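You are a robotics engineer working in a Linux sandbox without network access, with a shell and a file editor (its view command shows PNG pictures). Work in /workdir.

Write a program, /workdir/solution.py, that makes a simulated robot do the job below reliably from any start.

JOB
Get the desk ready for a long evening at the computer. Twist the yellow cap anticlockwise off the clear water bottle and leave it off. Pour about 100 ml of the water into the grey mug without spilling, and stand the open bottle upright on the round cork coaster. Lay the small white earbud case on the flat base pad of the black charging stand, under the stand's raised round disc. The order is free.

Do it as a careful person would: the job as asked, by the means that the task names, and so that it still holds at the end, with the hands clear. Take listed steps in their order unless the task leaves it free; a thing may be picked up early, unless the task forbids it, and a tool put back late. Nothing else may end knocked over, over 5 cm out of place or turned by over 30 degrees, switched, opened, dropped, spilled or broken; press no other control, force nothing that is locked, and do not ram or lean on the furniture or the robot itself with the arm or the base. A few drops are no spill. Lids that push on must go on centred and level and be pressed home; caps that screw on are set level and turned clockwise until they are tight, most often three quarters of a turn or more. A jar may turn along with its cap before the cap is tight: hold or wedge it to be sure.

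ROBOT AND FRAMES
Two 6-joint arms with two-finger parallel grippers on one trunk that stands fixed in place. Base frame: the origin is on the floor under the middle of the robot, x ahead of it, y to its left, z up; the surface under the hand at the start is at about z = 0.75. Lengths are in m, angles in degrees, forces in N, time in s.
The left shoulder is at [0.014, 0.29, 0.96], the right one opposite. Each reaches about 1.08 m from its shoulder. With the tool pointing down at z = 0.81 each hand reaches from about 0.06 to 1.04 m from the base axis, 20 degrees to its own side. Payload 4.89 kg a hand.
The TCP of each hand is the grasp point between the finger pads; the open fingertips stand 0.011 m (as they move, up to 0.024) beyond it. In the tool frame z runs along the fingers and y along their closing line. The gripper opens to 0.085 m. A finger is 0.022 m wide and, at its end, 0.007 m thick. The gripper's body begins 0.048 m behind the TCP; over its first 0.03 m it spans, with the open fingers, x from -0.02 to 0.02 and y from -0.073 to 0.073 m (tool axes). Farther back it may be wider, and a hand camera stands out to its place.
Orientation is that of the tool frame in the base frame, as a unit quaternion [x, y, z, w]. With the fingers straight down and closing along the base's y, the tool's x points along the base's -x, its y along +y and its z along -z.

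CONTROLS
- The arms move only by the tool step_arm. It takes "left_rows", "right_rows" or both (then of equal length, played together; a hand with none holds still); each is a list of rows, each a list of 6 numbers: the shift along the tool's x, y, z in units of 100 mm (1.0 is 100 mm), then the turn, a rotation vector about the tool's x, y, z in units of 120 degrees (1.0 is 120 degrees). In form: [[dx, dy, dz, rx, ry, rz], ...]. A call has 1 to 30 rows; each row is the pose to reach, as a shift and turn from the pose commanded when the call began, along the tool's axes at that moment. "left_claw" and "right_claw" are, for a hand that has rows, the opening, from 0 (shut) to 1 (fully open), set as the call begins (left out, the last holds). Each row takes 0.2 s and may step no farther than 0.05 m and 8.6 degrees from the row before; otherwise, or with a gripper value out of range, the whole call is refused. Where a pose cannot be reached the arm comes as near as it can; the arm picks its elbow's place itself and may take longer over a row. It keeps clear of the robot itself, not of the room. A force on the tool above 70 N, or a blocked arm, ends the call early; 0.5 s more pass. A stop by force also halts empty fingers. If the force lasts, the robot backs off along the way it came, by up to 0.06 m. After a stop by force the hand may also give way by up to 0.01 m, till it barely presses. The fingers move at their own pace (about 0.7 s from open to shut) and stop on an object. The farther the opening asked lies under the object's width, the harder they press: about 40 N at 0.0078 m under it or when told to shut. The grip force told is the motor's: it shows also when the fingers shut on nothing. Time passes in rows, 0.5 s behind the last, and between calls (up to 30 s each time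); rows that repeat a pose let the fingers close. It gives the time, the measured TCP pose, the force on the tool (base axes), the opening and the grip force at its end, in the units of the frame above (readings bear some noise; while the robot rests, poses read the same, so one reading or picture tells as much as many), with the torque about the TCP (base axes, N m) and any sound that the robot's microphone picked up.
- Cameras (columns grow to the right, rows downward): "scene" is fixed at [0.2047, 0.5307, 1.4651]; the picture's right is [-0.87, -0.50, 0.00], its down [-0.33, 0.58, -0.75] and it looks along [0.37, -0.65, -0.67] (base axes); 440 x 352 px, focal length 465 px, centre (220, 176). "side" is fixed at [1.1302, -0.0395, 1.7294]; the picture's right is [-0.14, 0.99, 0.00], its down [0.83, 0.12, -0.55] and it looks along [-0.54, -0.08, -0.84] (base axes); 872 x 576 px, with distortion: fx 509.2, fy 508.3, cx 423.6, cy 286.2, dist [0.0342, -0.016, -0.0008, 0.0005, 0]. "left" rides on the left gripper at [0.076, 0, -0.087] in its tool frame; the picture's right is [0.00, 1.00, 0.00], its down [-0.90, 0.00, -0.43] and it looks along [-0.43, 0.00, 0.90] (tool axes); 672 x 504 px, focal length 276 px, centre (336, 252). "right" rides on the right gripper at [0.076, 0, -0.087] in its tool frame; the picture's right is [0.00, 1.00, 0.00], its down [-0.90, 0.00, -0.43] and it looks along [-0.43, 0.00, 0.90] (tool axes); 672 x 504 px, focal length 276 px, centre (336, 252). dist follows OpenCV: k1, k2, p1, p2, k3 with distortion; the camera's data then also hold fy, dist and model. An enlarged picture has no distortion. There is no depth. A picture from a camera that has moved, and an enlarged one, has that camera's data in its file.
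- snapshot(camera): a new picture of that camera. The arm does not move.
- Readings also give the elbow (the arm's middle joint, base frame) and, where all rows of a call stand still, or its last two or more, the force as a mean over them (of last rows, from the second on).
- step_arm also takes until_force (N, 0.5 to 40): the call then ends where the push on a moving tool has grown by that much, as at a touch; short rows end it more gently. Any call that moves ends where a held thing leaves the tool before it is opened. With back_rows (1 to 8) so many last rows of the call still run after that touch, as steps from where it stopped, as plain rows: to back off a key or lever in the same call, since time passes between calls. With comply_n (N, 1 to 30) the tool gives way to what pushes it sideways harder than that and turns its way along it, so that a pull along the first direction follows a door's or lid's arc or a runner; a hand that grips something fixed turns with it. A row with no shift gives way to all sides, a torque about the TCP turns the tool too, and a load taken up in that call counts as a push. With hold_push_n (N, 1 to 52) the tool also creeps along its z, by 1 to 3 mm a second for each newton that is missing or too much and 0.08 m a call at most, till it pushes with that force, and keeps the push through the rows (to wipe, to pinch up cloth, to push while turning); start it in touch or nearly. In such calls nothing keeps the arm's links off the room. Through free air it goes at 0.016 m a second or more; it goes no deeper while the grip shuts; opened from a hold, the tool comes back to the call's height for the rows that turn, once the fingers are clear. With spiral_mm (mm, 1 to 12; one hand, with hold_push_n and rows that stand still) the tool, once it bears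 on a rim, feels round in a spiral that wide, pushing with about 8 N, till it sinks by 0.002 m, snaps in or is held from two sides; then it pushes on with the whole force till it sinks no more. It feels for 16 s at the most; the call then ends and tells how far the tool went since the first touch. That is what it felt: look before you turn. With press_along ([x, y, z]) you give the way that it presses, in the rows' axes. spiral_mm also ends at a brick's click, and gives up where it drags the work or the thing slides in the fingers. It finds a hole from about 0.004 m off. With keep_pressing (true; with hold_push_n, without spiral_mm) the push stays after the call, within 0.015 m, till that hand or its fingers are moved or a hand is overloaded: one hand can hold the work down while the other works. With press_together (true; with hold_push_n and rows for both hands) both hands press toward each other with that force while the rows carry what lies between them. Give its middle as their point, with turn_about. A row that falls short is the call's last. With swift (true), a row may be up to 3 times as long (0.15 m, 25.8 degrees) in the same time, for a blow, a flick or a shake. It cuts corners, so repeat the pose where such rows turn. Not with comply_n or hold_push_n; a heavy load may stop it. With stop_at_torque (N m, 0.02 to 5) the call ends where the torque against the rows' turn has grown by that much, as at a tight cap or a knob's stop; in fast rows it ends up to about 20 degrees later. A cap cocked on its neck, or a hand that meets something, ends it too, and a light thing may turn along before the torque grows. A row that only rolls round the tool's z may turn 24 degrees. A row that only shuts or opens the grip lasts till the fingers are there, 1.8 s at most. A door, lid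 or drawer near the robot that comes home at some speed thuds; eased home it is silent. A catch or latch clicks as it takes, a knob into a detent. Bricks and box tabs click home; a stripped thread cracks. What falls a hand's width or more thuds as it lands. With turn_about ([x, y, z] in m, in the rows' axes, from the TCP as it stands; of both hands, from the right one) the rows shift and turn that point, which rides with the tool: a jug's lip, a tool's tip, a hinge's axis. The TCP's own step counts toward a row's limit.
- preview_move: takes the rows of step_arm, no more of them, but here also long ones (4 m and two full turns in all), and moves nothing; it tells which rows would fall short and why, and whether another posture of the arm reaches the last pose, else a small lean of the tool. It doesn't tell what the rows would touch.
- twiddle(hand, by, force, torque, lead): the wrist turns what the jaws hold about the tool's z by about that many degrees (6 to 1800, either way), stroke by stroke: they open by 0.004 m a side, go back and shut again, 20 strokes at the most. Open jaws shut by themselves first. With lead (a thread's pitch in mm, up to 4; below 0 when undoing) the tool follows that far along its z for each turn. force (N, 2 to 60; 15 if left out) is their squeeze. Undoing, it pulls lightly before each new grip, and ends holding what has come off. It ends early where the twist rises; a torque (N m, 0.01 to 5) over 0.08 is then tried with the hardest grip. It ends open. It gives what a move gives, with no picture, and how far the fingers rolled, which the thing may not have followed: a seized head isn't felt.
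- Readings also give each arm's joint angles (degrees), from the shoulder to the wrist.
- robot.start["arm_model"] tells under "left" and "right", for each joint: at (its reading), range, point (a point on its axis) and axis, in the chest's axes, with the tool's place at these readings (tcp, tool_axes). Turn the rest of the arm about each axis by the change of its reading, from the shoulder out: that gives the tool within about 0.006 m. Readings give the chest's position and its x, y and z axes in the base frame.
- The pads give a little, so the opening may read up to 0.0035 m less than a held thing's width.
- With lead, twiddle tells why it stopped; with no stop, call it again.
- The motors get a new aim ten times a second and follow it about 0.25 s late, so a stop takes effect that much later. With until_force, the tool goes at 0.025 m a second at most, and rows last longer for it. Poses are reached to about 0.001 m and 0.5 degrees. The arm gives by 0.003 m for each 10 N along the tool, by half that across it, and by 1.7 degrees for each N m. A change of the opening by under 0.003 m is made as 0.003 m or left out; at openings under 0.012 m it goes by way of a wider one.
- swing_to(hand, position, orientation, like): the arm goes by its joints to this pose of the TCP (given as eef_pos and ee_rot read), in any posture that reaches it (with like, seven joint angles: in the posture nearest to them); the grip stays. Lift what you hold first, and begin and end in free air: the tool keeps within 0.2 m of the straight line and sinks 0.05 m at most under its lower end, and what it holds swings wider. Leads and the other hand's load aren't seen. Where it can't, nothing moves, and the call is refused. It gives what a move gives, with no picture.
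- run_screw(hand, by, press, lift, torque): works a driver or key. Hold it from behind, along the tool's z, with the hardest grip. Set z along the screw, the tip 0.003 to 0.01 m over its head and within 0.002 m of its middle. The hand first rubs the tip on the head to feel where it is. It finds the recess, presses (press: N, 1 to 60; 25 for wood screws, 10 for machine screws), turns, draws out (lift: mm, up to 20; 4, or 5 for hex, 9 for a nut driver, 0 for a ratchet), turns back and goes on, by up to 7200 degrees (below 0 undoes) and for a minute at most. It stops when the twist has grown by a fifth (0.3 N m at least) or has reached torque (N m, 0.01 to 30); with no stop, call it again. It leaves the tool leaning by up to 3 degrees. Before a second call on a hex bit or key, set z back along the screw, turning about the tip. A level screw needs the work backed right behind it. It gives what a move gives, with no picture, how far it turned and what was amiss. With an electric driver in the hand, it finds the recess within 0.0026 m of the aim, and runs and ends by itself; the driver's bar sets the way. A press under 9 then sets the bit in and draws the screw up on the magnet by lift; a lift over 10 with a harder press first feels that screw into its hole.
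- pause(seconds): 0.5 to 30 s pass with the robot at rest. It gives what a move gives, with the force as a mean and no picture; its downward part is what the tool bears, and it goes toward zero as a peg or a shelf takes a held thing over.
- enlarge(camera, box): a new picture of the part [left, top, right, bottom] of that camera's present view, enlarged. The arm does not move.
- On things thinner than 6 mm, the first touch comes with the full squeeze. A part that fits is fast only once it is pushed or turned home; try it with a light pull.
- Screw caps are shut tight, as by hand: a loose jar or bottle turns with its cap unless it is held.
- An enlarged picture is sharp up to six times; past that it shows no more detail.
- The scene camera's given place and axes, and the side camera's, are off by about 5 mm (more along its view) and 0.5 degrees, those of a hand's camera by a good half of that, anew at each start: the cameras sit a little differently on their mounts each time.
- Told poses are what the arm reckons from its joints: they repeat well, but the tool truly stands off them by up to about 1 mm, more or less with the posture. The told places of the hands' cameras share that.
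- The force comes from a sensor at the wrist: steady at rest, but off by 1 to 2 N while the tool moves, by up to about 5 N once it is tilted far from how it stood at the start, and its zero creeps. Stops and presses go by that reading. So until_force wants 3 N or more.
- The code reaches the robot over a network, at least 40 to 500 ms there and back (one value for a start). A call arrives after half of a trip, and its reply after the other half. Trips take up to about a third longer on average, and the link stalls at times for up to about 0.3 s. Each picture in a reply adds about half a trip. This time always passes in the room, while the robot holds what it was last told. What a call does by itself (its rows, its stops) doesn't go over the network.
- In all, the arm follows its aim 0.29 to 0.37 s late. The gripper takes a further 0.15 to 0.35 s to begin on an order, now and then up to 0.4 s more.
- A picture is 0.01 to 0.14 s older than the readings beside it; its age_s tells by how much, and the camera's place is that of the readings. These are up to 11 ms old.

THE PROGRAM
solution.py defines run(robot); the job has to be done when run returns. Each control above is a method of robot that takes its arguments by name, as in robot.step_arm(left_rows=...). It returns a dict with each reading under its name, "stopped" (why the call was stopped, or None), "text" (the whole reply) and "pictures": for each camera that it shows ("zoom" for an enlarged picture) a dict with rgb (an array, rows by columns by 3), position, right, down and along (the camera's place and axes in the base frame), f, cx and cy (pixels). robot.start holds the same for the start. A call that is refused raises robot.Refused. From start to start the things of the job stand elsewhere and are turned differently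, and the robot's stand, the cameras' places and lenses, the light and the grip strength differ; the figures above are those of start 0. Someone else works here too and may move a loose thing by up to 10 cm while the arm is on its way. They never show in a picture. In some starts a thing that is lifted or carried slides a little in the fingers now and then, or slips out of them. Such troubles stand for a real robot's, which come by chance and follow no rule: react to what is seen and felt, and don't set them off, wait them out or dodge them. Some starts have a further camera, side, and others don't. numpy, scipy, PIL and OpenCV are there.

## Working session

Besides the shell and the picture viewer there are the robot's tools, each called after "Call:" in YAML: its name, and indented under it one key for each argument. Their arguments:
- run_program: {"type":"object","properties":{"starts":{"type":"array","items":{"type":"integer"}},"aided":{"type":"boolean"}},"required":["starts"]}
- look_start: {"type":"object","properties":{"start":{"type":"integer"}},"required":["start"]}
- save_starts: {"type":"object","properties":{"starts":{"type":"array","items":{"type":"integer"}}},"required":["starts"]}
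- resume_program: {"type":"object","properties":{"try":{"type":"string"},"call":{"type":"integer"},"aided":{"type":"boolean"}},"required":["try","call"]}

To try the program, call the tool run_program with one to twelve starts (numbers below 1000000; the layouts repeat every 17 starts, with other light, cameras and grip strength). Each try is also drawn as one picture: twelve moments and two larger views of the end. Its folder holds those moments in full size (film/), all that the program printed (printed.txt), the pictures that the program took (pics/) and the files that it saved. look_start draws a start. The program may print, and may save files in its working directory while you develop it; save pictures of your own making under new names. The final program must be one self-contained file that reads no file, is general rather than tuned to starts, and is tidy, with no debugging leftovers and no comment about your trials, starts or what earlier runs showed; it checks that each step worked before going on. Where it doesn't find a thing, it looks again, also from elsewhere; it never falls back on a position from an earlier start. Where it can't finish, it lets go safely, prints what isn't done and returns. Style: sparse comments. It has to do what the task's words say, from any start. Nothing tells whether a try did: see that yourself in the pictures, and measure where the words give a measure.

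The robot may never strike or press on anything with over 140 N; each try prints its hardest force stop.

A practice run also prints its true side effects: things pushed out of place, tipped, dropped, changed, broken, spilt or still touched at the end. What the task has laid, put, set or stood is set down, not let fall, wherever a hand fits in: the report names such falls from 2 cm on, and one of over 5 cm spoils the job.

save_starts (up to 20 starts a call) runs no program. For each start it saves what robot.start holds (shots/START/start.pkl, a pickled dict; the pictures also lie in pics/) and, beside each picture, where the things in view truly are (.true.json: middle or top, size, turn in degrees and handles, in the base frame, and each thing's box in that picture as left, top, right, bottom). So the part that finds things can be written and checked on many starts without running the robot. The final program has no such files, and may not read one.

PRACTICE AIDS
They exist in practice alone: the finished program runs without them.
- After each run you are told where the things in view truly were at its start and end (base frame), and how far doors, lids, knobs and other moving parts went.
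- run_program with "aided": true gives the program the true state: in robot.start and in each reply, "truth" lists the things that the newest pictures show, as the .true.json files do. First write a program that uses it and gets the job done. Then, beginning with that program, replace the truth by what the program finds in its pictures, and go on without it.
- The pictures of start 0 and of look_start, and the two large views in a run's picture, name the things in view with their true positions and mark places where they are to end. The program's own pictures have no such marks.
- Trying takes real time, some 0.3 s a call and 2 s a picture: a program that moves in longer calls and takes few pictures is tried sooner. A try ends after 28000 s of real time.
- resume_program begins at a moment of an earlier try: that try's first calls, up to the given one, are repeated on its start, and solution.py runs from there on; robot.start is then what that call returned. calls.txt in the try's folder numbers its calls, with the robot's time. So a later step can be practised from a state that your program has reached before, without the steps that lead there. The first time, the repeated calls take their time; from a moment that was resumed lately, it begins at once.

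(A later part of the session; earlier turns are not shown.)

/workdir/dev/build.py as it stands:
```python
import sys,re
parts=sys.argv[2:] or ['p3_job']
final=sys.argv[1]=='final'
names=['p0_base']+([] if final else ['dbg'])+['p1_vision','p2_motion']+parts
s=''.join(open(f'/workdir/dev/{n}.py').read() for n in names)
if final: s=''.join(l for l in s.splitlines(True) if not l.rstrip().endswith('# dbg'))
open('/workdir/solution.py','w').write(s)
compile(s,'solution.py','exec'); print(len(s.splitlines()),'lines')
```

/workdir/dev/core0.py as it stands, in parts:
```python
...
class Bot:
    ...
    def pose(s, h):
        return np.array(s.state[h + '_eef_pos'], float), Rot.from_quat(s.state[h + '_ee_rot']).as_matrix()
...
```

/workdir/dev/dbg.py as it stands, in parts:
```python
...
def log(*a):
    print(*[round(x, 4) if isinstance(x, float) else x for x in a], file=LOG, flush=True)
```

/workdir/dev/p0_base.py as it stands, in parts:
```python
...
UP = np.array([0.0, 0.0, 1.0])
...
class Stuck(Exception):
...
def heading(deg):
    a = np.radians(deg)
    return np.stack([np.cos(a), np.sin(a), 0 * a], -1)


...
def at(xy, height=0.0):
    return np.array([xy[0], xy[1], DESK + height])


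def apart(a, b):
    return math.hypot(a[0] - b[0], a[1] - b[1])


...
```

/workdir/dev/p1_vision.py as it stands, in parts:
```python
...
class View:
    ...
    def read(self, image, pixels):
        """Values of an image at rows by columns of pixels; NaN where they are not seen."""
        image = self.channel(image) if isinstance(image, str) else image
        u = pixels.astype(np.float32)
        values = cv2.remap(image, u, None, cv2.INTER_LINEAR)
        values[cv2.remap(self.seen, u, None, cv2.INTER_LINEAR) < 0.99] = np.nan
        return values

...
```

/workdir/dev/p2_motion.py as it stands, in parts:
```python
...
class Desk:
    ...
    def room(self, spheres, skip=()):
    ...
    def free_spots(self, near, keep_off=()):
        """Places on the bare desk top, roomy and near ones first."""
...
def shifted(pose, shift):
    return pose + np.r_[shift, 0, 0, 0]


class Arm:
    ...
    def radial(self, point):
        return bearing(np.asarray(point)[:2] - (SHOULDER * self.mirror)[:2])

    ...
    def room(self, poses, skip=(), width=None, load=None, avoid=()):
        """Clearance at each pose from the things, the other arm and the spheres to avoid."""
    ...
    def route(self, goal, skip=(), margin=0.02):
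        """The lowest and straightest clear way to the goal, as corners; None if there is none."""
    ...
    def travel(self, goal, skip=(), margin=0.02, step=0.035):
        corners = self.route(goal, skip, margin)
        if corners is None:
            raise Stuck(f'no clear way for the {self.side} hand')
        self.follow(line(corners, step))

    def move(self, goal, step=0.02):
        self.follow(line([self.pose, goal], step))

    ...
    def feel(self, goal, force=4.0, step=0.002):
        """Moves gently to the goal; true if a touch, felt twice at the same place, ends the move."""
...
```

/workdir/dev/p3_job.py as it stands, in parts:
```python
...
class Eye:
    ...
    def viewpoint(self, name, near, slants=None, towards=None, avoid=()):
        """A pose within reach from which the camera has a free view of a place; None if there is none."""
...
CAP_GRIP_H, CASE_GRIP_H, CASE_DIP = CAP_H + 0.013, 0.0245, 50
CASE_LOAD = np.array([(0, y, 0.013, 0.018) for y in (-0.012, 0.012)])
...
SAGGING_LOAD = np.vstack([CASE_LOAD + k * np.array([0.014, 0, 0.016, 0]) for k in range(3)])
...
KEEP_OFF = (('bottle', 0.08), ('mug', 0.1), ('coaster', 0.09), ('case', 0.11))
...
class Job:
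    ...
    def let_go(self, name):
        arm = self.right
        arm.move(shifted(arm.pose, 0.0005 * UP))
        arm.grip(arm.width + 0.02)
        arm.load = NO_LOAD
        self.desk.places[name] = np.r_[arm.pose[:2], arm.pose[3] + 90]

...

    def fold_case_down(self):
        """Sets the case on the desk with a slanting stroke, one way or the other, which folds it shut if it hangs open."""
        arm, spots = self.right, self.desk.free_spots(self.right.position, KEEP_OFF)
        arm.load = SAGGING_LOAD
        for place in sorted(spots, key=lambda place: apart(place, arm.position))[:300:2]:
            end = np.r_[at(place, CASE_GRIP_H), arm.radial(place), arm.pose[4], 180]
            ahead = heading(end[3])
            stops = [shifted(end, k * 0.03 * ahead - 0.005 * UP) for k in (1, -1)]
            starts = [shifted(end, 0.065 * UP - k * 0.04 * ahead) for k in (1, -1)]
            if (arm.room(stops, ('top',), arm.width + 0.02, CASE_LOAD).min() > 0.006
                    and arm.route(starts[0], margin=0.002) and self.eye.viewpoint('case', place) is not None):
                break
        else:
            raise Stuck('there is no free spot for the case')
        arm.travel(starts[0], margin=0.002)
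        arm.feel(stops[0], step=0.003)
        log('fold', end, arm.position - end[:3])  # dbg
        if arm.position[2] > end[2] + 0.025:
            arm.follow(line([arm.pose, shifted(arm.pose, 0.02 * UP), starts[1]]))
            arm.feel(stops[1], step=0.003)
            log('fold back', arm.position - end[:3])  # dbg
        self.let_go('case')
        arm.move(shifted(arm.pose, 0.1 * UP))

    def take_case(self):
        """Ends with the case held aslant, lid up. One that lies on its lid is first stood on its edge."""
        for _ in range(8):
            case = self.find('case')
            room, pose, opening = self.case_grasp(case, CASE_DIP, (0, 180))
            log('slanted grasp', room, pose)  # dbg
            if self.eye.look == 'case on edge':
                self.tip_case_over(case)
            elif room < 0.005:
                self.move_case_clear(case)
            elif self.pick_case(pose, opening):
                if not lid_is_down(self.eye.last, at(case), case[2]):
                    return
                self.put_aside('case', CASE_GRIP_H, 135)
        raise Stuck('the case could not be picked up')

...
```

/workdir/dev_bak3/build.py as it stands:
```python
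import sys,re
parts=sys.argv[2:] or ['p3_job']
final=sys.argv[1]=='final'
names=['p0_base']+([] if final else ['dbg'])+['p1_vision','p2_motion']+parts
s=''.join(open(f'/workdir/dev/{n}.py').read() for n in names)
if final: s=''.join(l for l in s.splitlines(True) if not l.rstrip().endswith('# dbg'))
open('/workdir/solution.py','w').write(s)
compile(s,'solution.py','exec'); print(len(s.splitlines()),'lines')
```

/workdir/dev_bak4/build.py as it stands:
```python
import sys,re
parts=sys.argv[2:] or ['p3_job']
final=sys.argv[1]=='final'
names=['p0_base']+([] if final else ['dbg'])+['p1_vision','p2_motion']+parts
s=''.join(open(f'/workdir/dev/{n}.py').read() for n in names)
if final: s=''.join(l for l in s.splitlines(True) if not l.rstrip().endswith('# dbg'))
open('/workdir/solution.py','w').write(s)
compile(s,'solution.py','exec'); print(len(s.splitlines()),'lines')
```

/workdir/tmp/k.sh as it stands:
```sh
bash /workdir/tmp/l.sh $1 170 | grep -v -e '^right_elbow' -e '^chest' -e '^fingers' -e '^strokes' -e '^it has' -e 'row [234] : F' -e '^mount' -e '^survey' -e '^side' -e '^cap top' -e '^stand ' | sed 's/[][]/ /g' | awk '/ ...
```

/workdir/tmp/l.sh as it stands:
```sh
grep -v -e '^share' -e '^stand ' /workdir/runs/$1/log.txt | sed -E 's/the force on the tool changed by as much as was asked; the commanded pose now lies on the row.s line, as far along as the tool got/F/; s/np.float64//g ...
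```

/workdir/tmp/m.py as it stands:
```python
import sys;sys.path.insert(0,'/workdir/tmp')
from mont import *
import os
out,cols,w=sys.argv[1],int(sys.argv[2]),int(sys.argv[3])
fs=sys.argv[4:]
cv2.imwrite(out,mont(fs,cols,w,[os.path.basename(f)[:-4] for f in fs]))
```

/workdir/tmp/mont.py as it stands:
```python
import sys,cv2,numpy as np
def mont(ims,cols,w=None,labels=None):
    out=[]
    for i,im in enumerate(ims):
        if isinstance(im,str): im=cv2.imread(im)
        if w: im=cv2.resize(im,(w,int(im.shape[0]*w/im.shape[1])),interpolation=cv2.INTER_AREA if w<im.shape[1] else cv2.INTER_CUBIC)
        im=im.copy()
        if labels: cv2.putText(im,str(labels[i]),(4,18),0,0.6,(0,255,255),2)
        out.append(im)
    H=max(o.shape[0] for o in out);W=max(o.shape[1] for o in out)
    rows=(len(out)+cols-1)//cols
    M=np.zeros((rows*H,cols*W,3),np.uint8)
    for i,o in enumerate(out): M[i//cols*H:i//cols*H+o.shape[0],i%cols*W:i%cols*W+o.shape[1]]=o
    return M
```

Call:
run_program:
  starts: [68,70,72,74,75,78]

```text
start 68: the program ran to its end; ended at 182 s after 87 calls; force stops 0; side effects: none; picture: runs/021_start68/film.png
truly, at the start (base frame, m): water bottle middle [0.492, -0.046, 0.856], turned -132.0 degrees; mug middle [0.587, -0.364, 0.797], turned 90.0 degrees; coaster top [0.504, 0.116, 0.756], turned 124.0 degrees; earbud case middle [0.627, -0.252, 0.758], turned -160.0 degrees; charging stand base pad top [0.947, -0.074, 0.767], turned -79.0 degrees; lid middle [0.492, -0.046, 0.96], turned -132.0 degrees; paint brush middle [0.717, -0.515, 0.758], turned -99.0 degrees; second control key middle [0.798, -0.459, 0.776], slid to -0.0 (shut 0.0, open 0.004); menu key middle [0.799, -0.436, 0.776], slid to -0.0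 (shut 0.0, open 0.004); function key middle [0.8, -0.412, 0.776], slid to -0.0 (shut 0.0, open 0.004); red usb stick middle [0.715, -0.376, 0.754], turned 45.0 degrees; second shift key middle [0.817, -0.446, 0.776], slid to -0.0 (shut 0.0, open 0.004); second alt key middle [0.801, -0.388, 0.776], slid to -0.0 (shut 0.0, open 0.004); primary mouse button middle [0.879, -0.547, 0.821], slid to -0.0 (shut 0.0, open 0.001); slash key middle [0.819, -0.41, 0.776], slid to -0.0 (shut 0.0, open 0.004); full-stop key middle [0.82, -0.391, 0.776], slid to -0.0 (shut 0.0, open 0.004)
truly, at the end (base frame, m): water bottle middle [0.492, -0.046, 0.856], turned -132.0 degrees; mug middle [0.587, -0.364, 0.797], turned 90.0 degrees; coaster top [0.504, 0.116, 0.756], turned 124.0 degrees; earbud case middle [0.95, -0.075, 0.775], turned -79.0 degrees; charging stand base pad top [0.947, -0.074, 0.767], turned -79.0 degrees; phone charging disc middle [0.947, -0.045, 0.881], turned to -0.0 degrees (shut 0.0, open 73.0); control key middle [0.809, -0.198, 0.776], slid to -0.0 (shut 0.0, open 0.004); shift key middle [0.827, -0.208, 0.776], slid to -0.0 (shut 0.0, open 0.004); system key middle [0.808, -0.222, 0.776], slid to -0.0 (shut 0.0, open 0.004); caps lock key middle [0.847, -0.204, 0.777], slid to -0.0 (shut 0.0, open 0.004); tab key middle [0.866, -0.203, 0.778], slid to -0.0 (shut 0.0, open 0.004); alt key middle [0.807, -0.245, 0.776], slid to -0.0 (shut 0.0, open 0.004); letter z key middle [0.826, -0.239, 0.776], slid to -0.0 (shut 0.0, open 0.004); letter a key middle [0.845, -0.23, 0.777], slid to -0.0 (shut 0.0, open 0.004); escape key middle [0.885, -0.199, 0.779], slid to -0.0 (shut 0.0, open 0.004); letter q key middle [0.865, -0.226, 0.778], slid to -0.0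 (shut 0.0, open 0.004)
truly, parts that move: second control key slides from 0 (shut) to 4 (open) mm: -0 at the start, -0 to -0 on the way, -0 at the end; menu key slides from 0 (shut) to 4 (open) mm: -0 at the start, -0 to -0 on the way, -0 at the end; function key slides from 0 (shut) to 4 (open) mm: -0 at the start, -0 to -0 on the way, -0 at the end; second shift key slides from 0 (shut) to 4 (open) mm: -0 at the start, -0 to -0 on the way, -0 at the end; second alt key slides from 0 (shut) to 4 (open) mm: -0 at the start, -0 to -0 on the way, -0 at the end; primary mouse button slides from 0 (shut) to 1 (open) mm: -0 at the start, -0 to -0 on the way, -0 at the end; slash key slides from 0 (shut) to 4 (open) mm: -0 at the start, -0 to -0 on the way, -0 at the end; full-stop key slides from 0 (shut) to 4 (open) mm: -0 at the start, -0 to -0 on the way, -0 at the end
None

start 70: the program ran to its end; ended at 143 s after 69 calls; force stops 0; side effects: none; picture: runs/021_start70/film.png
truly, at the start (base frame, m): water bottle middle [0.52, 0.12, 0.856], turned 42.0 degrees; mug middle [0.633, -0.21, 0.797], turned -53.0 degrees; coaster top [0.549, 0.378, 0.756], turned 168.0 degrees; earbud case middle [0.597, -0.05, 0.758], turned -33.0 degrees; charging stand base pad top [0.997, 0.026, 0.767], turned -79.0 degrees; lid middle [0.52, 0.12, 0.96], turned 42.0 degrees; earbud case lid middle [0.597, -0.05, 0.771], turned to -0.0 degrees (shut 0.0, open 105.0); red usb stick middle [0.765, -0.276, 0.754], turned 45.0 degrees; coaster middle [0.549, 0.378, 0.753], turned 168.0 degrees; desk lamp middle [0.696, 0.592, 0.955], turned 85.0 degrees; pen middle [0.733, -0.05, 0.755], turned -88.0 degrees; space bar middle [0.854, -0.217, 0.776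], slid to -0.0 (shut 0.0, open 0.004); second alt key middle [0.851, -0.288, 0.776], slid to -0.0 (shut 0.0, open 0.004); alt key middle [0.857, -0.145, 0.776], slid to -0.0 (shut 0.0, open 0.004); function key middle [0.85, -0.312, 0.776], slid to -0.0 (shut 0.0, open 0.004); letter n key middle [0.872, -0.234, 0.776], slid to -0.0 (shut 0.0, open 0.004)
truly, at the end (base frame, m): water bottle middle [0.52, 0.12, 0.856], turned 42.0 degrees; mug middle [0.633, -0.21, 0.797], turned -53.0 degrees; coaster top [0.549, 0.378, 0.756], turned 168.0 degrees; earbud case middle [1.001, 0.027, 0.775], turned -79.0 degrees; charging stand base pad top [0.997, 0.026, 0.767], turned -79.0 degrees; phone charging disc middle [0.997, 0.055, 0.881], turned to -0.0 degrees (shut 0.0, open 73.0); control key middle [0.859, -0.098, 0.776], slid to -0.0 (shut 0.0, open 0.004); shift key middle [0.877, -0.108, 0.776], slid to -0.0 (shut 0.0, open 0.004); system key middle [0.858, -0.122, 0.776], slid to -0.0 (shut 0.0, open 0.004); caps lock key middle [0.897, -0.104, 0.777], slid to -0.0 (shut 0.0, open 0.004); tab key middle [0.916, -0.103, 0.778], slid to -0.0 (shut 0.0, open 0.004); letter z key middle [0.876, -0.139, 0.776], slid to -0.0 (shut 0.0, open 0.004); alt key middle [0.857, -0.145, 0.776], slid to -0.0 (shut 0.0, open 0.004); letter a key middle [0.895, -0.13, 0.777], slid to -0.0 (shut 0.0, open 0.004); escape key middle [0.935, -0.099, 0.779], slid to -0.0 (shut 0.0, open 0.004); letter q key middle [0.915, -0.126, 0.778], slid to -0.0 (shut 0.0, open 0.004)
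truly, parts that move: earbud case lid turns from 0 (shut) to 105 (open) degrees: -0 at the start, -0 to 57.9 on the way, 0.3 at the end; space bar slides from 0 (shut) to 4 (open) mm: -0 at the start, -0 to -0 on the way, -0 at the end; second alt key slides from 0 (shut) to 4 (open) mm: -0 at the start, -0 to -0 on the way, -0 at the end; alt key slides from 0 (shut) to 4 (open) mm: -0 at the start, -0 to -0 on the way, -0 at the end; function key slides from 0 (shut) to 4 (open) mm: -0 at the start, -0 to -0 on the way, -0 at the end; letter n key slides from 0 (shut) to 4 (open) mm: -0 at the start, -0 to -0 on the way, -0 at the end; letter b key slides from 0 (shut) to 4 (open) mm: -0 at the start, -0 to -0 on the way, -0 at the end; letter m key slides from 0 (shut) to 4 (open) mm: -0 at the start, -0 to -0 on the way, -0 at the end
None

start 72: the program ran to its end; ended at 140 s after 86 calls; force stops 0; side effects: none; picture: runs/021_start72/film.png
truly, at the start (base frame, m): water bottle middle [0.573, -0.065, 0.856], turned 118.0 degrees; mug middle [0.514, -0.392, 0.797], turned -71.0 degrees; coaster top [0.543, 0.189, 0.756], turned -83.0 degrees; earbud case middle [0.683, -0.288, 0.758], turned -176.0 degrees; charging stand base pad top [0.947, -0.074, 0.767], turned -79.0 degrees; lid middle [0.573, -0.065, 0.96], turned 118.0 degrees; coaster middle [0.543, 0.189, 0.753], turned -83.0 degrees; earbud case lid middle [0.683, -0.288, 0.771], turned to -0.0 degrees (shut 0.0, open 105.0); red usb stick middle [0.715, -0.376, 0.754], turned 45.0 degrees
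truly, at the end (base frame, m): water bottle middle [0.573, -0.065, 0.856], turned 118.0 degrees; mug middle [0.514, -0.392, 0.797], turned -71.0 degrees; coaster top [0.543, 0.189, 0.756], turned -83.0 degrees; earbud case middle [0.949, -0.074, 0.775], turned 110.0 degrees; charging stand base pad top [0.947, -0.074, 0.767], turned -79.0 degrees; lid middle [0.573, -0.065, 0.96], turned 118.0 degrees; phone charging disc middle [0.947, -0.045, 0.881], turned to -0.0 degrees (shut 0.0, open 73.0); control key middle [0.809, -0.198, 0.776], slid to -0.0 (shut 0.0, open 0.004); shift key middle [0.827, -0.208, 0.776], slid to -0.0 (shut 0.0, open 0.004); system key middle [0.808, -0.222, 0.776], slid to -0.0 (shut 0.0, open 0.004); caps lock key middle [0.847, -0.204, 0.777], slid to -0.0 (shut 0.0, open 0.004); tab key middle [0.866, -0.203, 0.778], slid to -0.0 (shut 0.0, open 0.004); alt key middle [0.807, -0.245, 0.776], slid to -0.0 (shut 0.0, open 0.004); letter z key middle [0.826, -0.239, 0.776], slid to -0.0 (shut 0.0, open 0.004); letter a key middle [0.845, -0.23, 0.777], slid to -0.0 (shut 0.0, open 0.004); escape key middle [0.885, -0.199, 0.779], slid to -0.0 (shut 0.0, open 0.004)
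truly, parts that move: earbud case lid turns from 0 (shut) to 105 (open) degrees: -0 at the start, -0 to 68.8 on the way, 66.6 at the end; system key slides from 0 (shut) to 4 (open) mm: -0 at the start, -0 to -0 on the way, -0 at the end; alt key slides from 0 (shut) to 4 (open) mm: -0 at the start, -0 to -0 on the way, -0 at the end; control key slides from 0 (shut) to 4 (open) mm: -0 at the start, -0 to -0 on the way, -0 at the end; shift key slides from 0 (shut) to 4 (open) mm: -0 at the start, -0 to -0 on the way, -0 at the end; letter z key slides from 0 (shut) to 4 (open) mm: -0 at the start, -0 to -0 on the way, -0 at the end; letter x key slides from 0 (shut) to 4 (open) mm: -0 at the start, -0 to -0 on the way, -0 at the end; letter c key slides from 0 (shut) to 4 (open) mm: -0 at the start, -0 to -0 on the way, -0 at the end
None

start 74: the program ran to its end; ended at 92 s after 53 calls; force stops 0; side effects: none; picture: runs/021_start74/film.png
truly, at the start (base frame, m): water bottle middle [0.589, 0.065, 0.856], turned 127.0 degrees; mug middle [0.525, -0.376, 0.797], turned -83.0 degrees; coaster top [0.587, 0.314, 0.756], turned -167.0 degrees; earbud case middle [0.625, -0.135, 0.758], turned 46.0 degrees; charging stand base pad top [0.997, -0.024, 0.767], turned -79.0 degrees; lid middle [0.589, 0.065, 0.96], turned 127.0 degrees; coaster middle [0.587, 0.314, 0.753], turned -167.0 degrees; yellow pencil middle [0.792, 0.448, 0.828], turned -86.0 degrees; blue pencil middle [0.779, 0.448, 0.819], turned -86.0 degrees; blue phone middle [0.772, 0.155, 0.754], turned 11.0 degrees; earbud case lid middle [0.625, -0.135, 0.771], turned to -0.0 degrees (shut 0.0, open 105.0); pen pot middle [0.778, 0.435, 0.799], turned -90.0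 degrees; desk lamp middle [0.696, 0.542, 0.955], turned 85.0 degrees; red usb stick middle [0.765, -0.326, 0.754], turned 45.0 degrees; pen middle [0.733, -0.1, 0.755], turned -88.0 degrees; buckle watch strap middle [0.773, 0.018, 0.752], turned to 0.9 degrees (shut -20.0, open 75.0)
truly, at the end (base frame, m): water bottle middle [0.589, 0.065, 0.856], turned 127.0 degrees; mug middle [0.525, -0.376, 0.797], turned -83.0 degrees; coaster top [0.587, 0.314, 0.756], turned -167.0 degrees; earbud case middle [1.001, -0.026, 0.775], turned -78.0 degrees; charging stand base pad top [0.997, -0.024, 0.767], turned -79.0 degrees; phone charging disc middle [0.997, 0.005, 0.881], turned to -0.0 degrees (shut 0.0, open 73.0); control key middle [0.859, -0.148, 0.776], slid to -0.0 (shut 0.0, open 0.004); shift key middle [0.877, -0.158, 0.776], slid to -0.0 (shut 0.0, open 0.004); system key middle [0.858, -0.172, 0.776], slid to -0.0 (shut 0.0, open 0.004); caps lock key middle [0.897, -0.154, 0.777], slid to -0.0 (shut 0.0, open 0.004); tab key middle [0.916, -0.153, 0.778], slid to -0.0 (shut 0.0, open 0.004); alt key middle [0.857, -0.195, 0.776], slid to -0.0 (shut 0.0, open 0.004); letter z key middle [0.876, -0.189, 0.776], slid to -0.0 (shut 0.0, open 0.004); letter a key middle [0.895, -0.18, 0.777], slid to -0.0 (shut 0.0, open 0.004); escape key middle [0.935, -0.149, 0.779], slid to -0.0 (shut 0.0, open 0.004); letter q key middle [0.915, -0.176, 0.778], slid to -0.0 (shut 0.0, open 0.004)
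truly, parts that move: earbud case lid turns from 0 (shut) to 105 (open) degrees: -0 at the start, -0 to -0 on the way, -0 at the end; buckle watch strap turns from -20 (shut) to 75 (open) degrees: 0.9 at the start, 0.9 to 0.9 on the way, 0.9 at the end; space bar slides from 0 (shut) to 4 (open) mm: -0 at the start, -0 to -0 on the way, -0 at the end; alt key slides from 0 (shut) to 4 (open) mm: -0 at the start, -0 to -0 on the way, -0 at the end; long watch strap turns from -20 (shut) to 75 (open) degrees: 0.8 at the start, 0.8 to 0.8 on the way, 0.8 at the end; system key slides from 0 (shut) to 4 (open) mm: -0 at the start, -0 to -0 on the way, -0 at the end; letter c key slides from 0 (shut) to 4 (open) mm: -0 at the start, -0 to -0 on the way, -0 at the end; letter x key slides from 0 (shut) to 4 (open) mm: -0 at the start, -0 to -0 on the way, -0 at the end
None

start 75: the program ran to its end; ended at 102 s after 56 calls; force stops 0; side effects: none; picture: runs/021_start75/film.png
truly, at the start (base frame, m): water bottle middle [0.487, 0.171, 0.856], turned 1.0 degrees; mug middle [0.509, 0.033, 0.797], turned 116.0 degrees; coaster top [0.593, 0.262, 0.756], turned -87.0 degrees; earbud case middle [0.525, -0.1, 0.758], turned -11.0 degrees; charging stand base pad top [0.947, -0.024, 0.767], turned -79.0 degrees; lid middle [0.487, 0.171, 0.96], turned 1.0 degrees; yellow pencil middle [0.742, 0.448, 0.828], turned -86.0 degrees; desk lamp middle [0.646, 0.542, 0.955], turned 85.0 degrees; blue pencil middle [0.729, 0.449, 0.819], turned -86.0 degrees; pen pot middle [0.728, 0.435, 0.799], turned -90.0 degrees; coaster middle [0.593, 0.262, 0.753], turned -87.0 degrees; desk lamp plug middle [0.735, 0.626, 0.9], turned -11.0 degrees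; earbud case lid middle [0.525, -0.1, 0.771], turned to -0.0 degrees (shut 0.0, open 105.0); blue phone middle [0.722, 0.155, 0.754], turned 11.0 degrees
truly, at the end (base frame, m): water bottle middle [0.487, 0.171, 0.856], turned 1.0 degrees; mug middle [0.509, 0.033, 0.797], turned 116.0 degrees; coaster top [0.593, 0.262, 0.756], turned -87.0 degrees; earbud case middle [0.95, -0.024, 0.775], turned -79.0 degrees; charging stand base pad top [0.947, -0.024, 0.767], turned -79.0 degrees; phone charging disc middle [0.947, 0.005, 0.881], turned to -0.0 degrees (shut 0.0, open 73.0); control key middle [0.809, -0.148, 0.776], slid to -0.0 (shut 0.0, open 0.004); shift key middle [0.827, -0.158, 0.776], slid to -0.0 (shut 0.0, open 0.004); system key middle [0.808, -0.172, 0.776], slid to -0.0 (shut 0.0, open 0.004); caps lock key middle [0.847, -0.154, 0.777], slid to -0.0 (shut 0.0, open 0.004); tab key middle [0.866, -0.153, 0.778], slid to -0.0 (shut 0.0, open 0.004); alt key middle [0.807, -0.195, 0.776], slid to -0.0 (shut 0.0, open 0.004); letter z key middle [0.826, -0.189, 0.776], slid to -0.0 (shut 0.0, open 0.004); letter a key middle [0.845, -0.18, 0.777], slid to -0.0 (shut 0.0, open 0.004); escape key middle [0.885, -0.149, 0.779], slid to -0.0 (shut 0.0, open 0.004); letter q key middle [0.865, -0.176, 0.778], slid to -0.0 (shut 0.0, open 0.004)
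truly, parts that move: earbud case lid turns from 0 (shut) to 105 (open) degrees: -0 at the start, -0 to -0 on the way, -0 at the end; alt key slides from 0 (shut) to 4 (open) mm: -0 at the start, -0 to -0 on the way, -0 at the end; monitor turns from -4 (shut) to 20 (open) degrees: -0 at the start, -0 to -0 on the way, -0 at the end; space bar slides from 0 (shut) to 4 (open) mm: -0 at the start, -0 to -0 on the way, -0 at the end; system key slides from 0 (shut) to 4 (open) mm: -0 at the start, -0 to -0 on the way, -0 at the end; letter c key slides from 0 (shut) to 4 (open) mm: -0 at the start, -0 to -0 on the way, -0 at the end; letter x key slides from 0 (shut) to 4 (open) mm: -0 at the start, -0 to -0 on the way, -0 at the end; letter v key slides from 0 (shut) to 4 (open) mm: -0 at the start, -0 to -0 on the way, -0 at the end
None

start 78: the program ran to its end; ended at 157 s after 86 calls; force stops 0; side effects: none; picture: runs/021_start78/film.png
truly, at the start (base frame, m): water bottle middle [0.62, 0.202, 0.856], turned -35.0 degrees; mug middle [0.59, -0.459, 0.797], turned -10.0 degrees; coaster top [0.536, 0.055, 0.756], turned -99.0 degrees; earbud case middle [0.582, -0.249, 0.758], turned -97.0 degrees; charging stand base pad top [0.997, -0.074, 0.767], turned -79.0 degrees; lid middle [0.62, 0.202, 0.96], turned -35.0 degrees; earbud case lid middle [0.582, -0.249, 0.771], turned to -0.0 degrees (shut 0.0, open 105.0); desk lamp middle [0.696, 0.492, 0.955], turned 85.0 degrees; red usb stick middle [0.765, -0.376, 0.754], turned 45.0 degrees; pen middle [0.733, -0.15, 0.755], turned -88.0 degrees; space bar middle [0.854, -0.317, 0.776], slid to -0.0 (shut 0.0, open 0.004); alt key middle [0.857, -0.245, 0.776], slid to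 -0.0 (shut 0.0, open 0.004); system key middle [0.858, -0.222, 0.776], slid to -0.0 (shut 0.0, open 0.004); long watch strap middle [0.777, -0.15, 0.752], turned to 0.8 degrees (shut -20.0, open 75.0); yellow pencil middle [0.792, 0.398, 0.828], turned -86.0 degrees; letter v key middle [0.874, -0.296, 0.776], slid to -0.0 (shut 0.0, open 0.004)
truly, at the end (base frame, m): water bottle middle [0.62, 0.202, 0.856], turned -35.0 degrees; mug middle [0.59, -0.459, 0.797], turned -10.0 degrees; coaster top [0.536, 0.055, 0.756], turned -99.0 degrees; earbud case middle [0.999, -0.074, 0.775], turned -79.0 degrees; charging stand base pad top [0.997, -0.074, 0.767], turned -79.0 degrees; phone charging disc middle [0.997, -0.045, 0.881], turned to -0.0 degrees (shut 0.0, open 73.0); control key middle [0.859, -0.198, 0.776], slid to -0.0 (shut 0.0, open 0.004); shift key middle [0.877, -0.208, 0.776], slid to -0.0 (shut 0.0, open 0.004); system key middle [0.858, -0.222, 0.776], slid to -0.0 (shut 0.0, open 0.004); caps lock key middle [0.897, -0.204, 0.777], slid to -0.0 (shut 0.0, open 0.004); tab key middle [0.916, -0.203, 0.778], slid to -0.0 (shut 0.0, open 0.004); alt key middle [0.857, -0.245, 0.776], slid to -0.0 (shut 0.0, open 0.004); letter z key middle [0.876, -0.239, 0.776], slid to -0.0 (shut 0.0, open 0.004); letter a key middle [0.895, -0.23, 0.777], slid to -0.0 (shut 0.0, open 0.004); long watch strap middle [0.777, -0.15, 0.752], turned to 0.8 degrees (shut -20.0, open 75.0); escape key middle [0.935, -0.199, 0.779], slid to -0.0 (shut 0.0, open 0.004)
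truly, parts that move: earbud case lid turns from 0 (shut) to 105 (open) degrees: -0 at the start, -0 to 57.5 on the way, 0.4 at the end; space bar slides from 0 (shut) to 4 (open) mm: -0 at the start, -0 to -0 on the way, -0 at the end; alt key slides from 0 (shut) to 4 (open) mm: -0 at the start, -0 to -0 on the way, -0 at the end; system key slides from 0 (shut) to 4 (open) mm: -0 at the start, -0 to -0 on the way, -0 at the end; long watch strap turns from -20 (shut) to 75 (open) degrees: 0.8 at the start, 0.8 to 0.8 on the way, 0.8 at the end; letter v key slides from 0 (shut) to 4 (open) mm: -0 at the start, -0 to -0 on the way, -0 at the end; letter c key slides from 0 (shut) to 4 (open) mm: -0 at the start, -0 to -0 on the way, -0 at the end; control key slides from 0 (shut) to 4 (open) mm: -0 at the start, -0 to -0 on the way, -0 at the end
None
```

```bash
cd /workdir && for s in 68 70 72 74 75 78; do echo "== $s"; bash tmp/k.sh 021_start$s; done; rm -f tmp/a.png; F=$(ls runs/021_start72/pics/*zoom.png | tail -12); python3 tmp/m.py tmp/a.png 4 400 $F
```

```text
== 68
on pad None 0.9487 -0.0753 11.3165 | slanted 0.0018 upright 0.02 case held 0.044 | F put case 0.0002 -0.0004 -0.0004 0.6 -0.5 1.9 0.044 | slanted 0.0196 case held 0.058 | seam 0.0158/0.37 seam 0.0188/0.68 F trouble something is in the way of the pad | F F fold 0.6 -0.12 0.7745 29.0546 50. 180. 0.0071 0.0037 0.0169 | on pad None 0.9487 -0.0754 11.1731 | slanted 0.0132 case held 0.058 | seam 0.0160/0.73 seam 0.0155/0.79 F put case 0.0007 -0.0003 0.0009 0.7 -0.8 0.7 0.058 | on pad 0.9515 -0.0754 0.78 0.9488 -0.0753 11.1678 | 
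== 70
on pad None 1.0006 0.0267 11.3916 | slanted 0.0136 case held 0.0579 | seam 0.0160/0.27 seam 0.0075/0.17 trouble the case slid in the fingers | F F fold 0.66 -0.04 0.7745 32.3474 50. 180. 0.0068 0.0046 0.0168 | on pad None 1.0008 0.0268 11.4654 | slanted 0.02 case held 0.0579 | seam 0.0160/0.67 seam 0.0155/0.72 F put case 0.0006 0.001 0.0002 0.3 -1.1 2.2 0.0579 | on pad 1.0037 0.0297 0.78 1.0008 0.0268 11.3424 | 
== 72
on pad None 0.9504 -0.0744 11.262 | slanted 0.004 upright 0.0192 case held 0.058 | F put case 0.0008 0.0001 0.0005 -0.3 -0.1 0.4 0.058 | slanted 0.02 case held 0.058 | seam 0.0158/0.44 seam 0.0095/0.06 trouble the case slid in the fingers | F fold 0.64 -0.24 0.7745 17.2415 50. 180. -0.0196 -0.0066 0.0477 | F fold back 0.0202 0.006 0.0467 | on pad None 0.9504 -0.074 11.2572 | slanted 0.02 case held 0.0588 | seam 0.0135/0.25 seam 0.0148/0.79 F put case 0.0004 -0.0001 0.0007 0. -2.2 2.7 0.0584 | on pad 0.9538 -0.0731 0.78 0.9503 -0.0742 11.1461 | 
== 74
on pad None 0.9991 -0.0257 11.1696 | slanted 0.0193 case not there | g:case(None) slanted 0.0192 case held 0.0581 | seam 0.0155/0.49 seam 0.0150/0.68 F put case 0.0004 -0.0003 -0.0001 -0.9 0.5 -0.1 0.0581 | on pad 1.0023 -0.0262 0.78 0.9988 -0.0257 11.0908 | 
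== 75
on pad None 0.9478 -0.025 11.3081 | slanted 0.0196 case width 0.0 | g:case(None) slanted 0.0196 case held 0.058 | seam 0.0158/0.66 seam 0.0150/0.64 F put case 0.0003 0.0004 0.0016 -0.6 0.4 1.1 0.058 | on pad 0.9496 -0.0241 0.78 0.948 -0.025 11.1608 | 
== 78
on pad None 0.998 -0.0752 11.128 | g:case(None) g:case(None) g:case(None) g:case(None) slanted 0.0197 case held 0.058 | seam 0.0160/0.36 seam 0.0183/0.14 trouble the case slid in the fingers | F fold 0.66 -0.14 0.7745 25.0169 50. 180. 0.0089 0.0041 0.0161 | on pad None 0.9982 -0.0744 11.0609 | slanted 0.02 case held 0.058 | seam 0.0163/0.55 seam 0.0155/0.70 F put case 0.0001 0.0001 0.0006 -0.6 0.3 1.7 0.058 | on pad 0.9993 -0.074 0.78 0.9979 -0.0747 11.0699 | 
```

View /workdir/tmp/a.png

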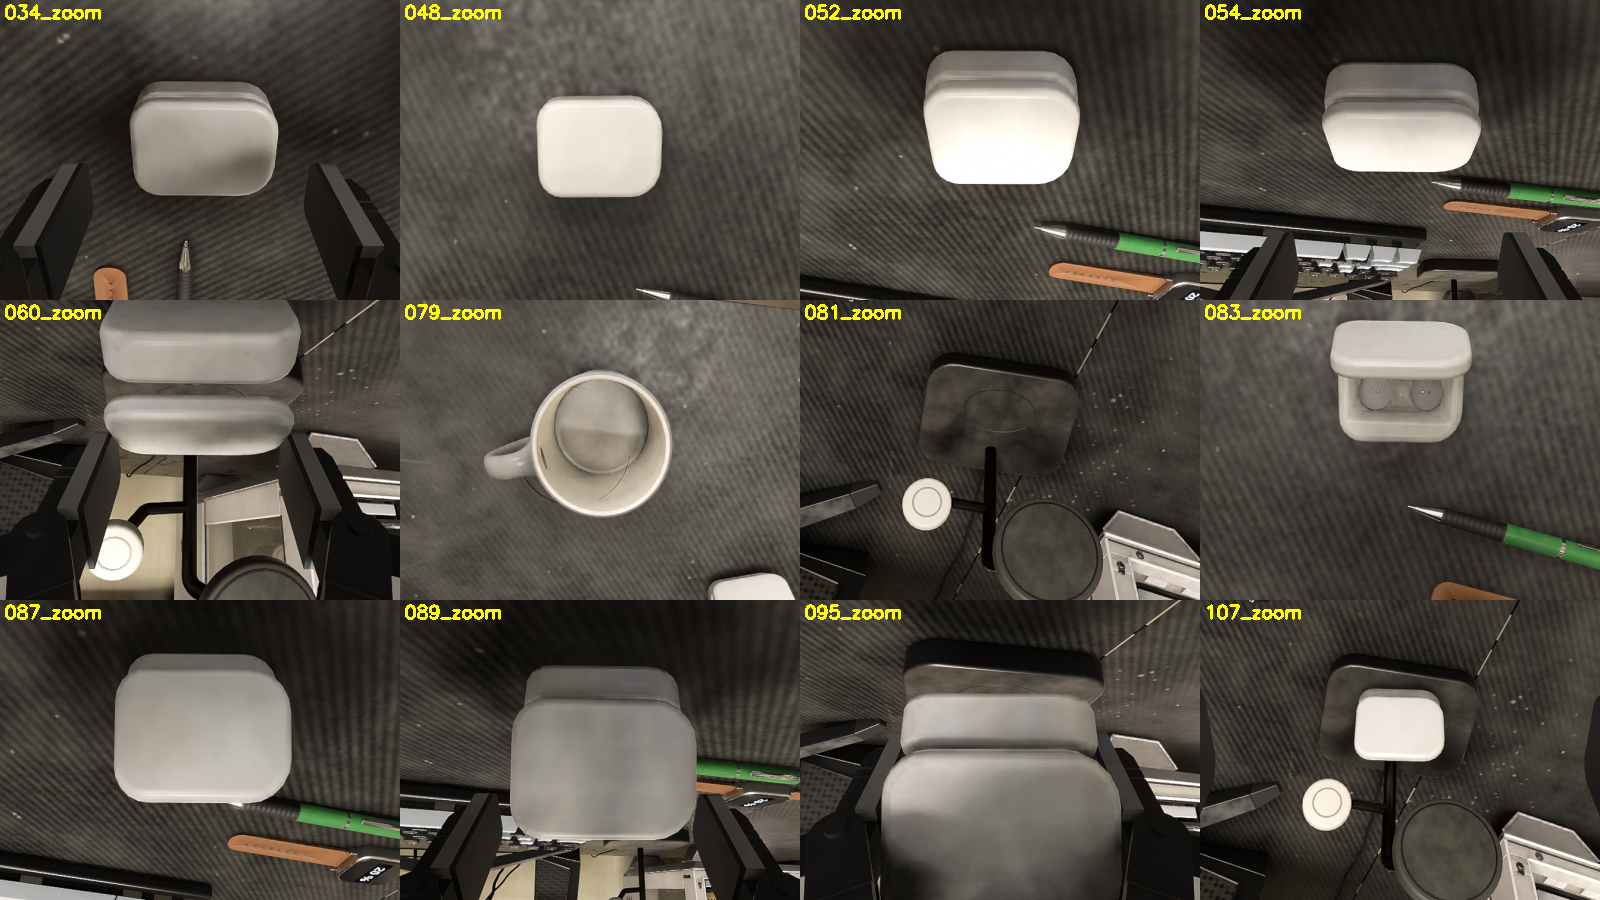

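```bash
cd /workdir && python3 - <<'E'
p='dev/p3_job.py'; s=open(p).read()
a=s.index('    def fold_case_down'); b=s.index('    def take_case(self)')
s=s[:a]+'''    def fold_case_down(self):
        """Sets the case on the desk. One that hangs open is folded shut by a stroke, forwards or backwards."""
        arm, spots = self.right, self.desk.free_spots(self.right.position, KEEP_OFF)
        arm.load = SAGGING_LOAD
        for place in sorted(spots, key=lambda place: apart(place, arm.position))[:300]:
            end = np.r_[at(place, CASE_GRIP_H), arm.radial(place), arm.pose[4], 180]
            above, ends = shifted(end, 0.06 * UP), [shifted(end, k * heading(end[3])) for k in (-0.03, 0.03)]
            if (arm.room(ends, ('top',), arm.width + 0.02, CASE_LOAD).min() > 0.004
                    and arm.route(above, margin=0.002) and self.eye.viewpoint('case', place) is not None):
                break
        else:
            raise Stuck('there is no free spot for the case')
        arm.travel(above, margin=0.002)
        for stroke in np.outer([0, -1, 1], heading(end[3])):
            if stroke.any() and not arm.feel(shifted(arm.pose, 0.012 * stroke - 0.002 * UP)):
                arm.feel(shifted(arm.pose, 0.02 * (stroke - UP)))
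            log('stroke', stroke, arm.position - end[:3], arm.force)  # dbg
            arm.feel(np.r_[arm.pose[:2], end[2] - 0.005, end[3:]], step=0.003)
            log('fold', end, arm.position - end[:3])  # dbg
            if arm.position[2] < end[2] + 0.025:
                break
        self.let_go('case')
        arm.move(shifted(arm.pose, 0.1 * UP))

'''+s[b:]
open(p,'w').write(s)
E
python3 dev/build.py dev; cd tmp; for n in 0 2 4 10 16; do SAG=1 python3 fake.py $n | grep -e ^fold -e ^ok -e BAD | cut -c1-120; done; cd ..; python3 dev/build.py dev p3_job e11
```

```text
1534 lines
fold [  0.62     0.02     0.7745  38.1572  50.     180.    ] [0. 0. 0.]
ok  sim 266s cpu 2s regrasp 0 carry {'cap': 0.25, 'bottle': 0.14, 'case': 0.11} (['The mug holds about 97 ml.'], ['troub
fold [  0.66     0.       0.7745  34.992   50.     180.    ] [0. 0. 0.]
ok  sim 271s cpu 2s regrasp 0 carry {'cap': 0.25, 'bottle': 0.14, 'case': 0.11} (['The mug holds about 97 ml.'], ['troub
fold [  0.7     -0.28     0.7745  12.3391  50.     180.    ] [0. 0. 0.]
ok  sim 271s cpu 2s regrasp 0 carry {'cap': 0.25, 'bottle': 0.14, 'case': 0.11} (['The mug holds about 97 ml.'], ['troub
fold [  0.66    -0.08     0.7745  29.5388  50.     180.    ] [0. 0. 0.]
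ok  sim 270s cpu 3s regrasp 0 carry {'cap': 0.25, 'bottle': 0.18, 'case': 0.11} (['The mug holds about 97 ml.'], ['troub
fold [  0.66    -0.08     0.7745  29.5388  50.     180.    ] [0. 0. 0.]
ok  sim 293s cpu 3s regrasp 1 carry {'cap': 0.25, 'bottle': 0.14, 'case': 0.11} (['The mug holds about 97 ml.'], ['troub
1548 lines
```

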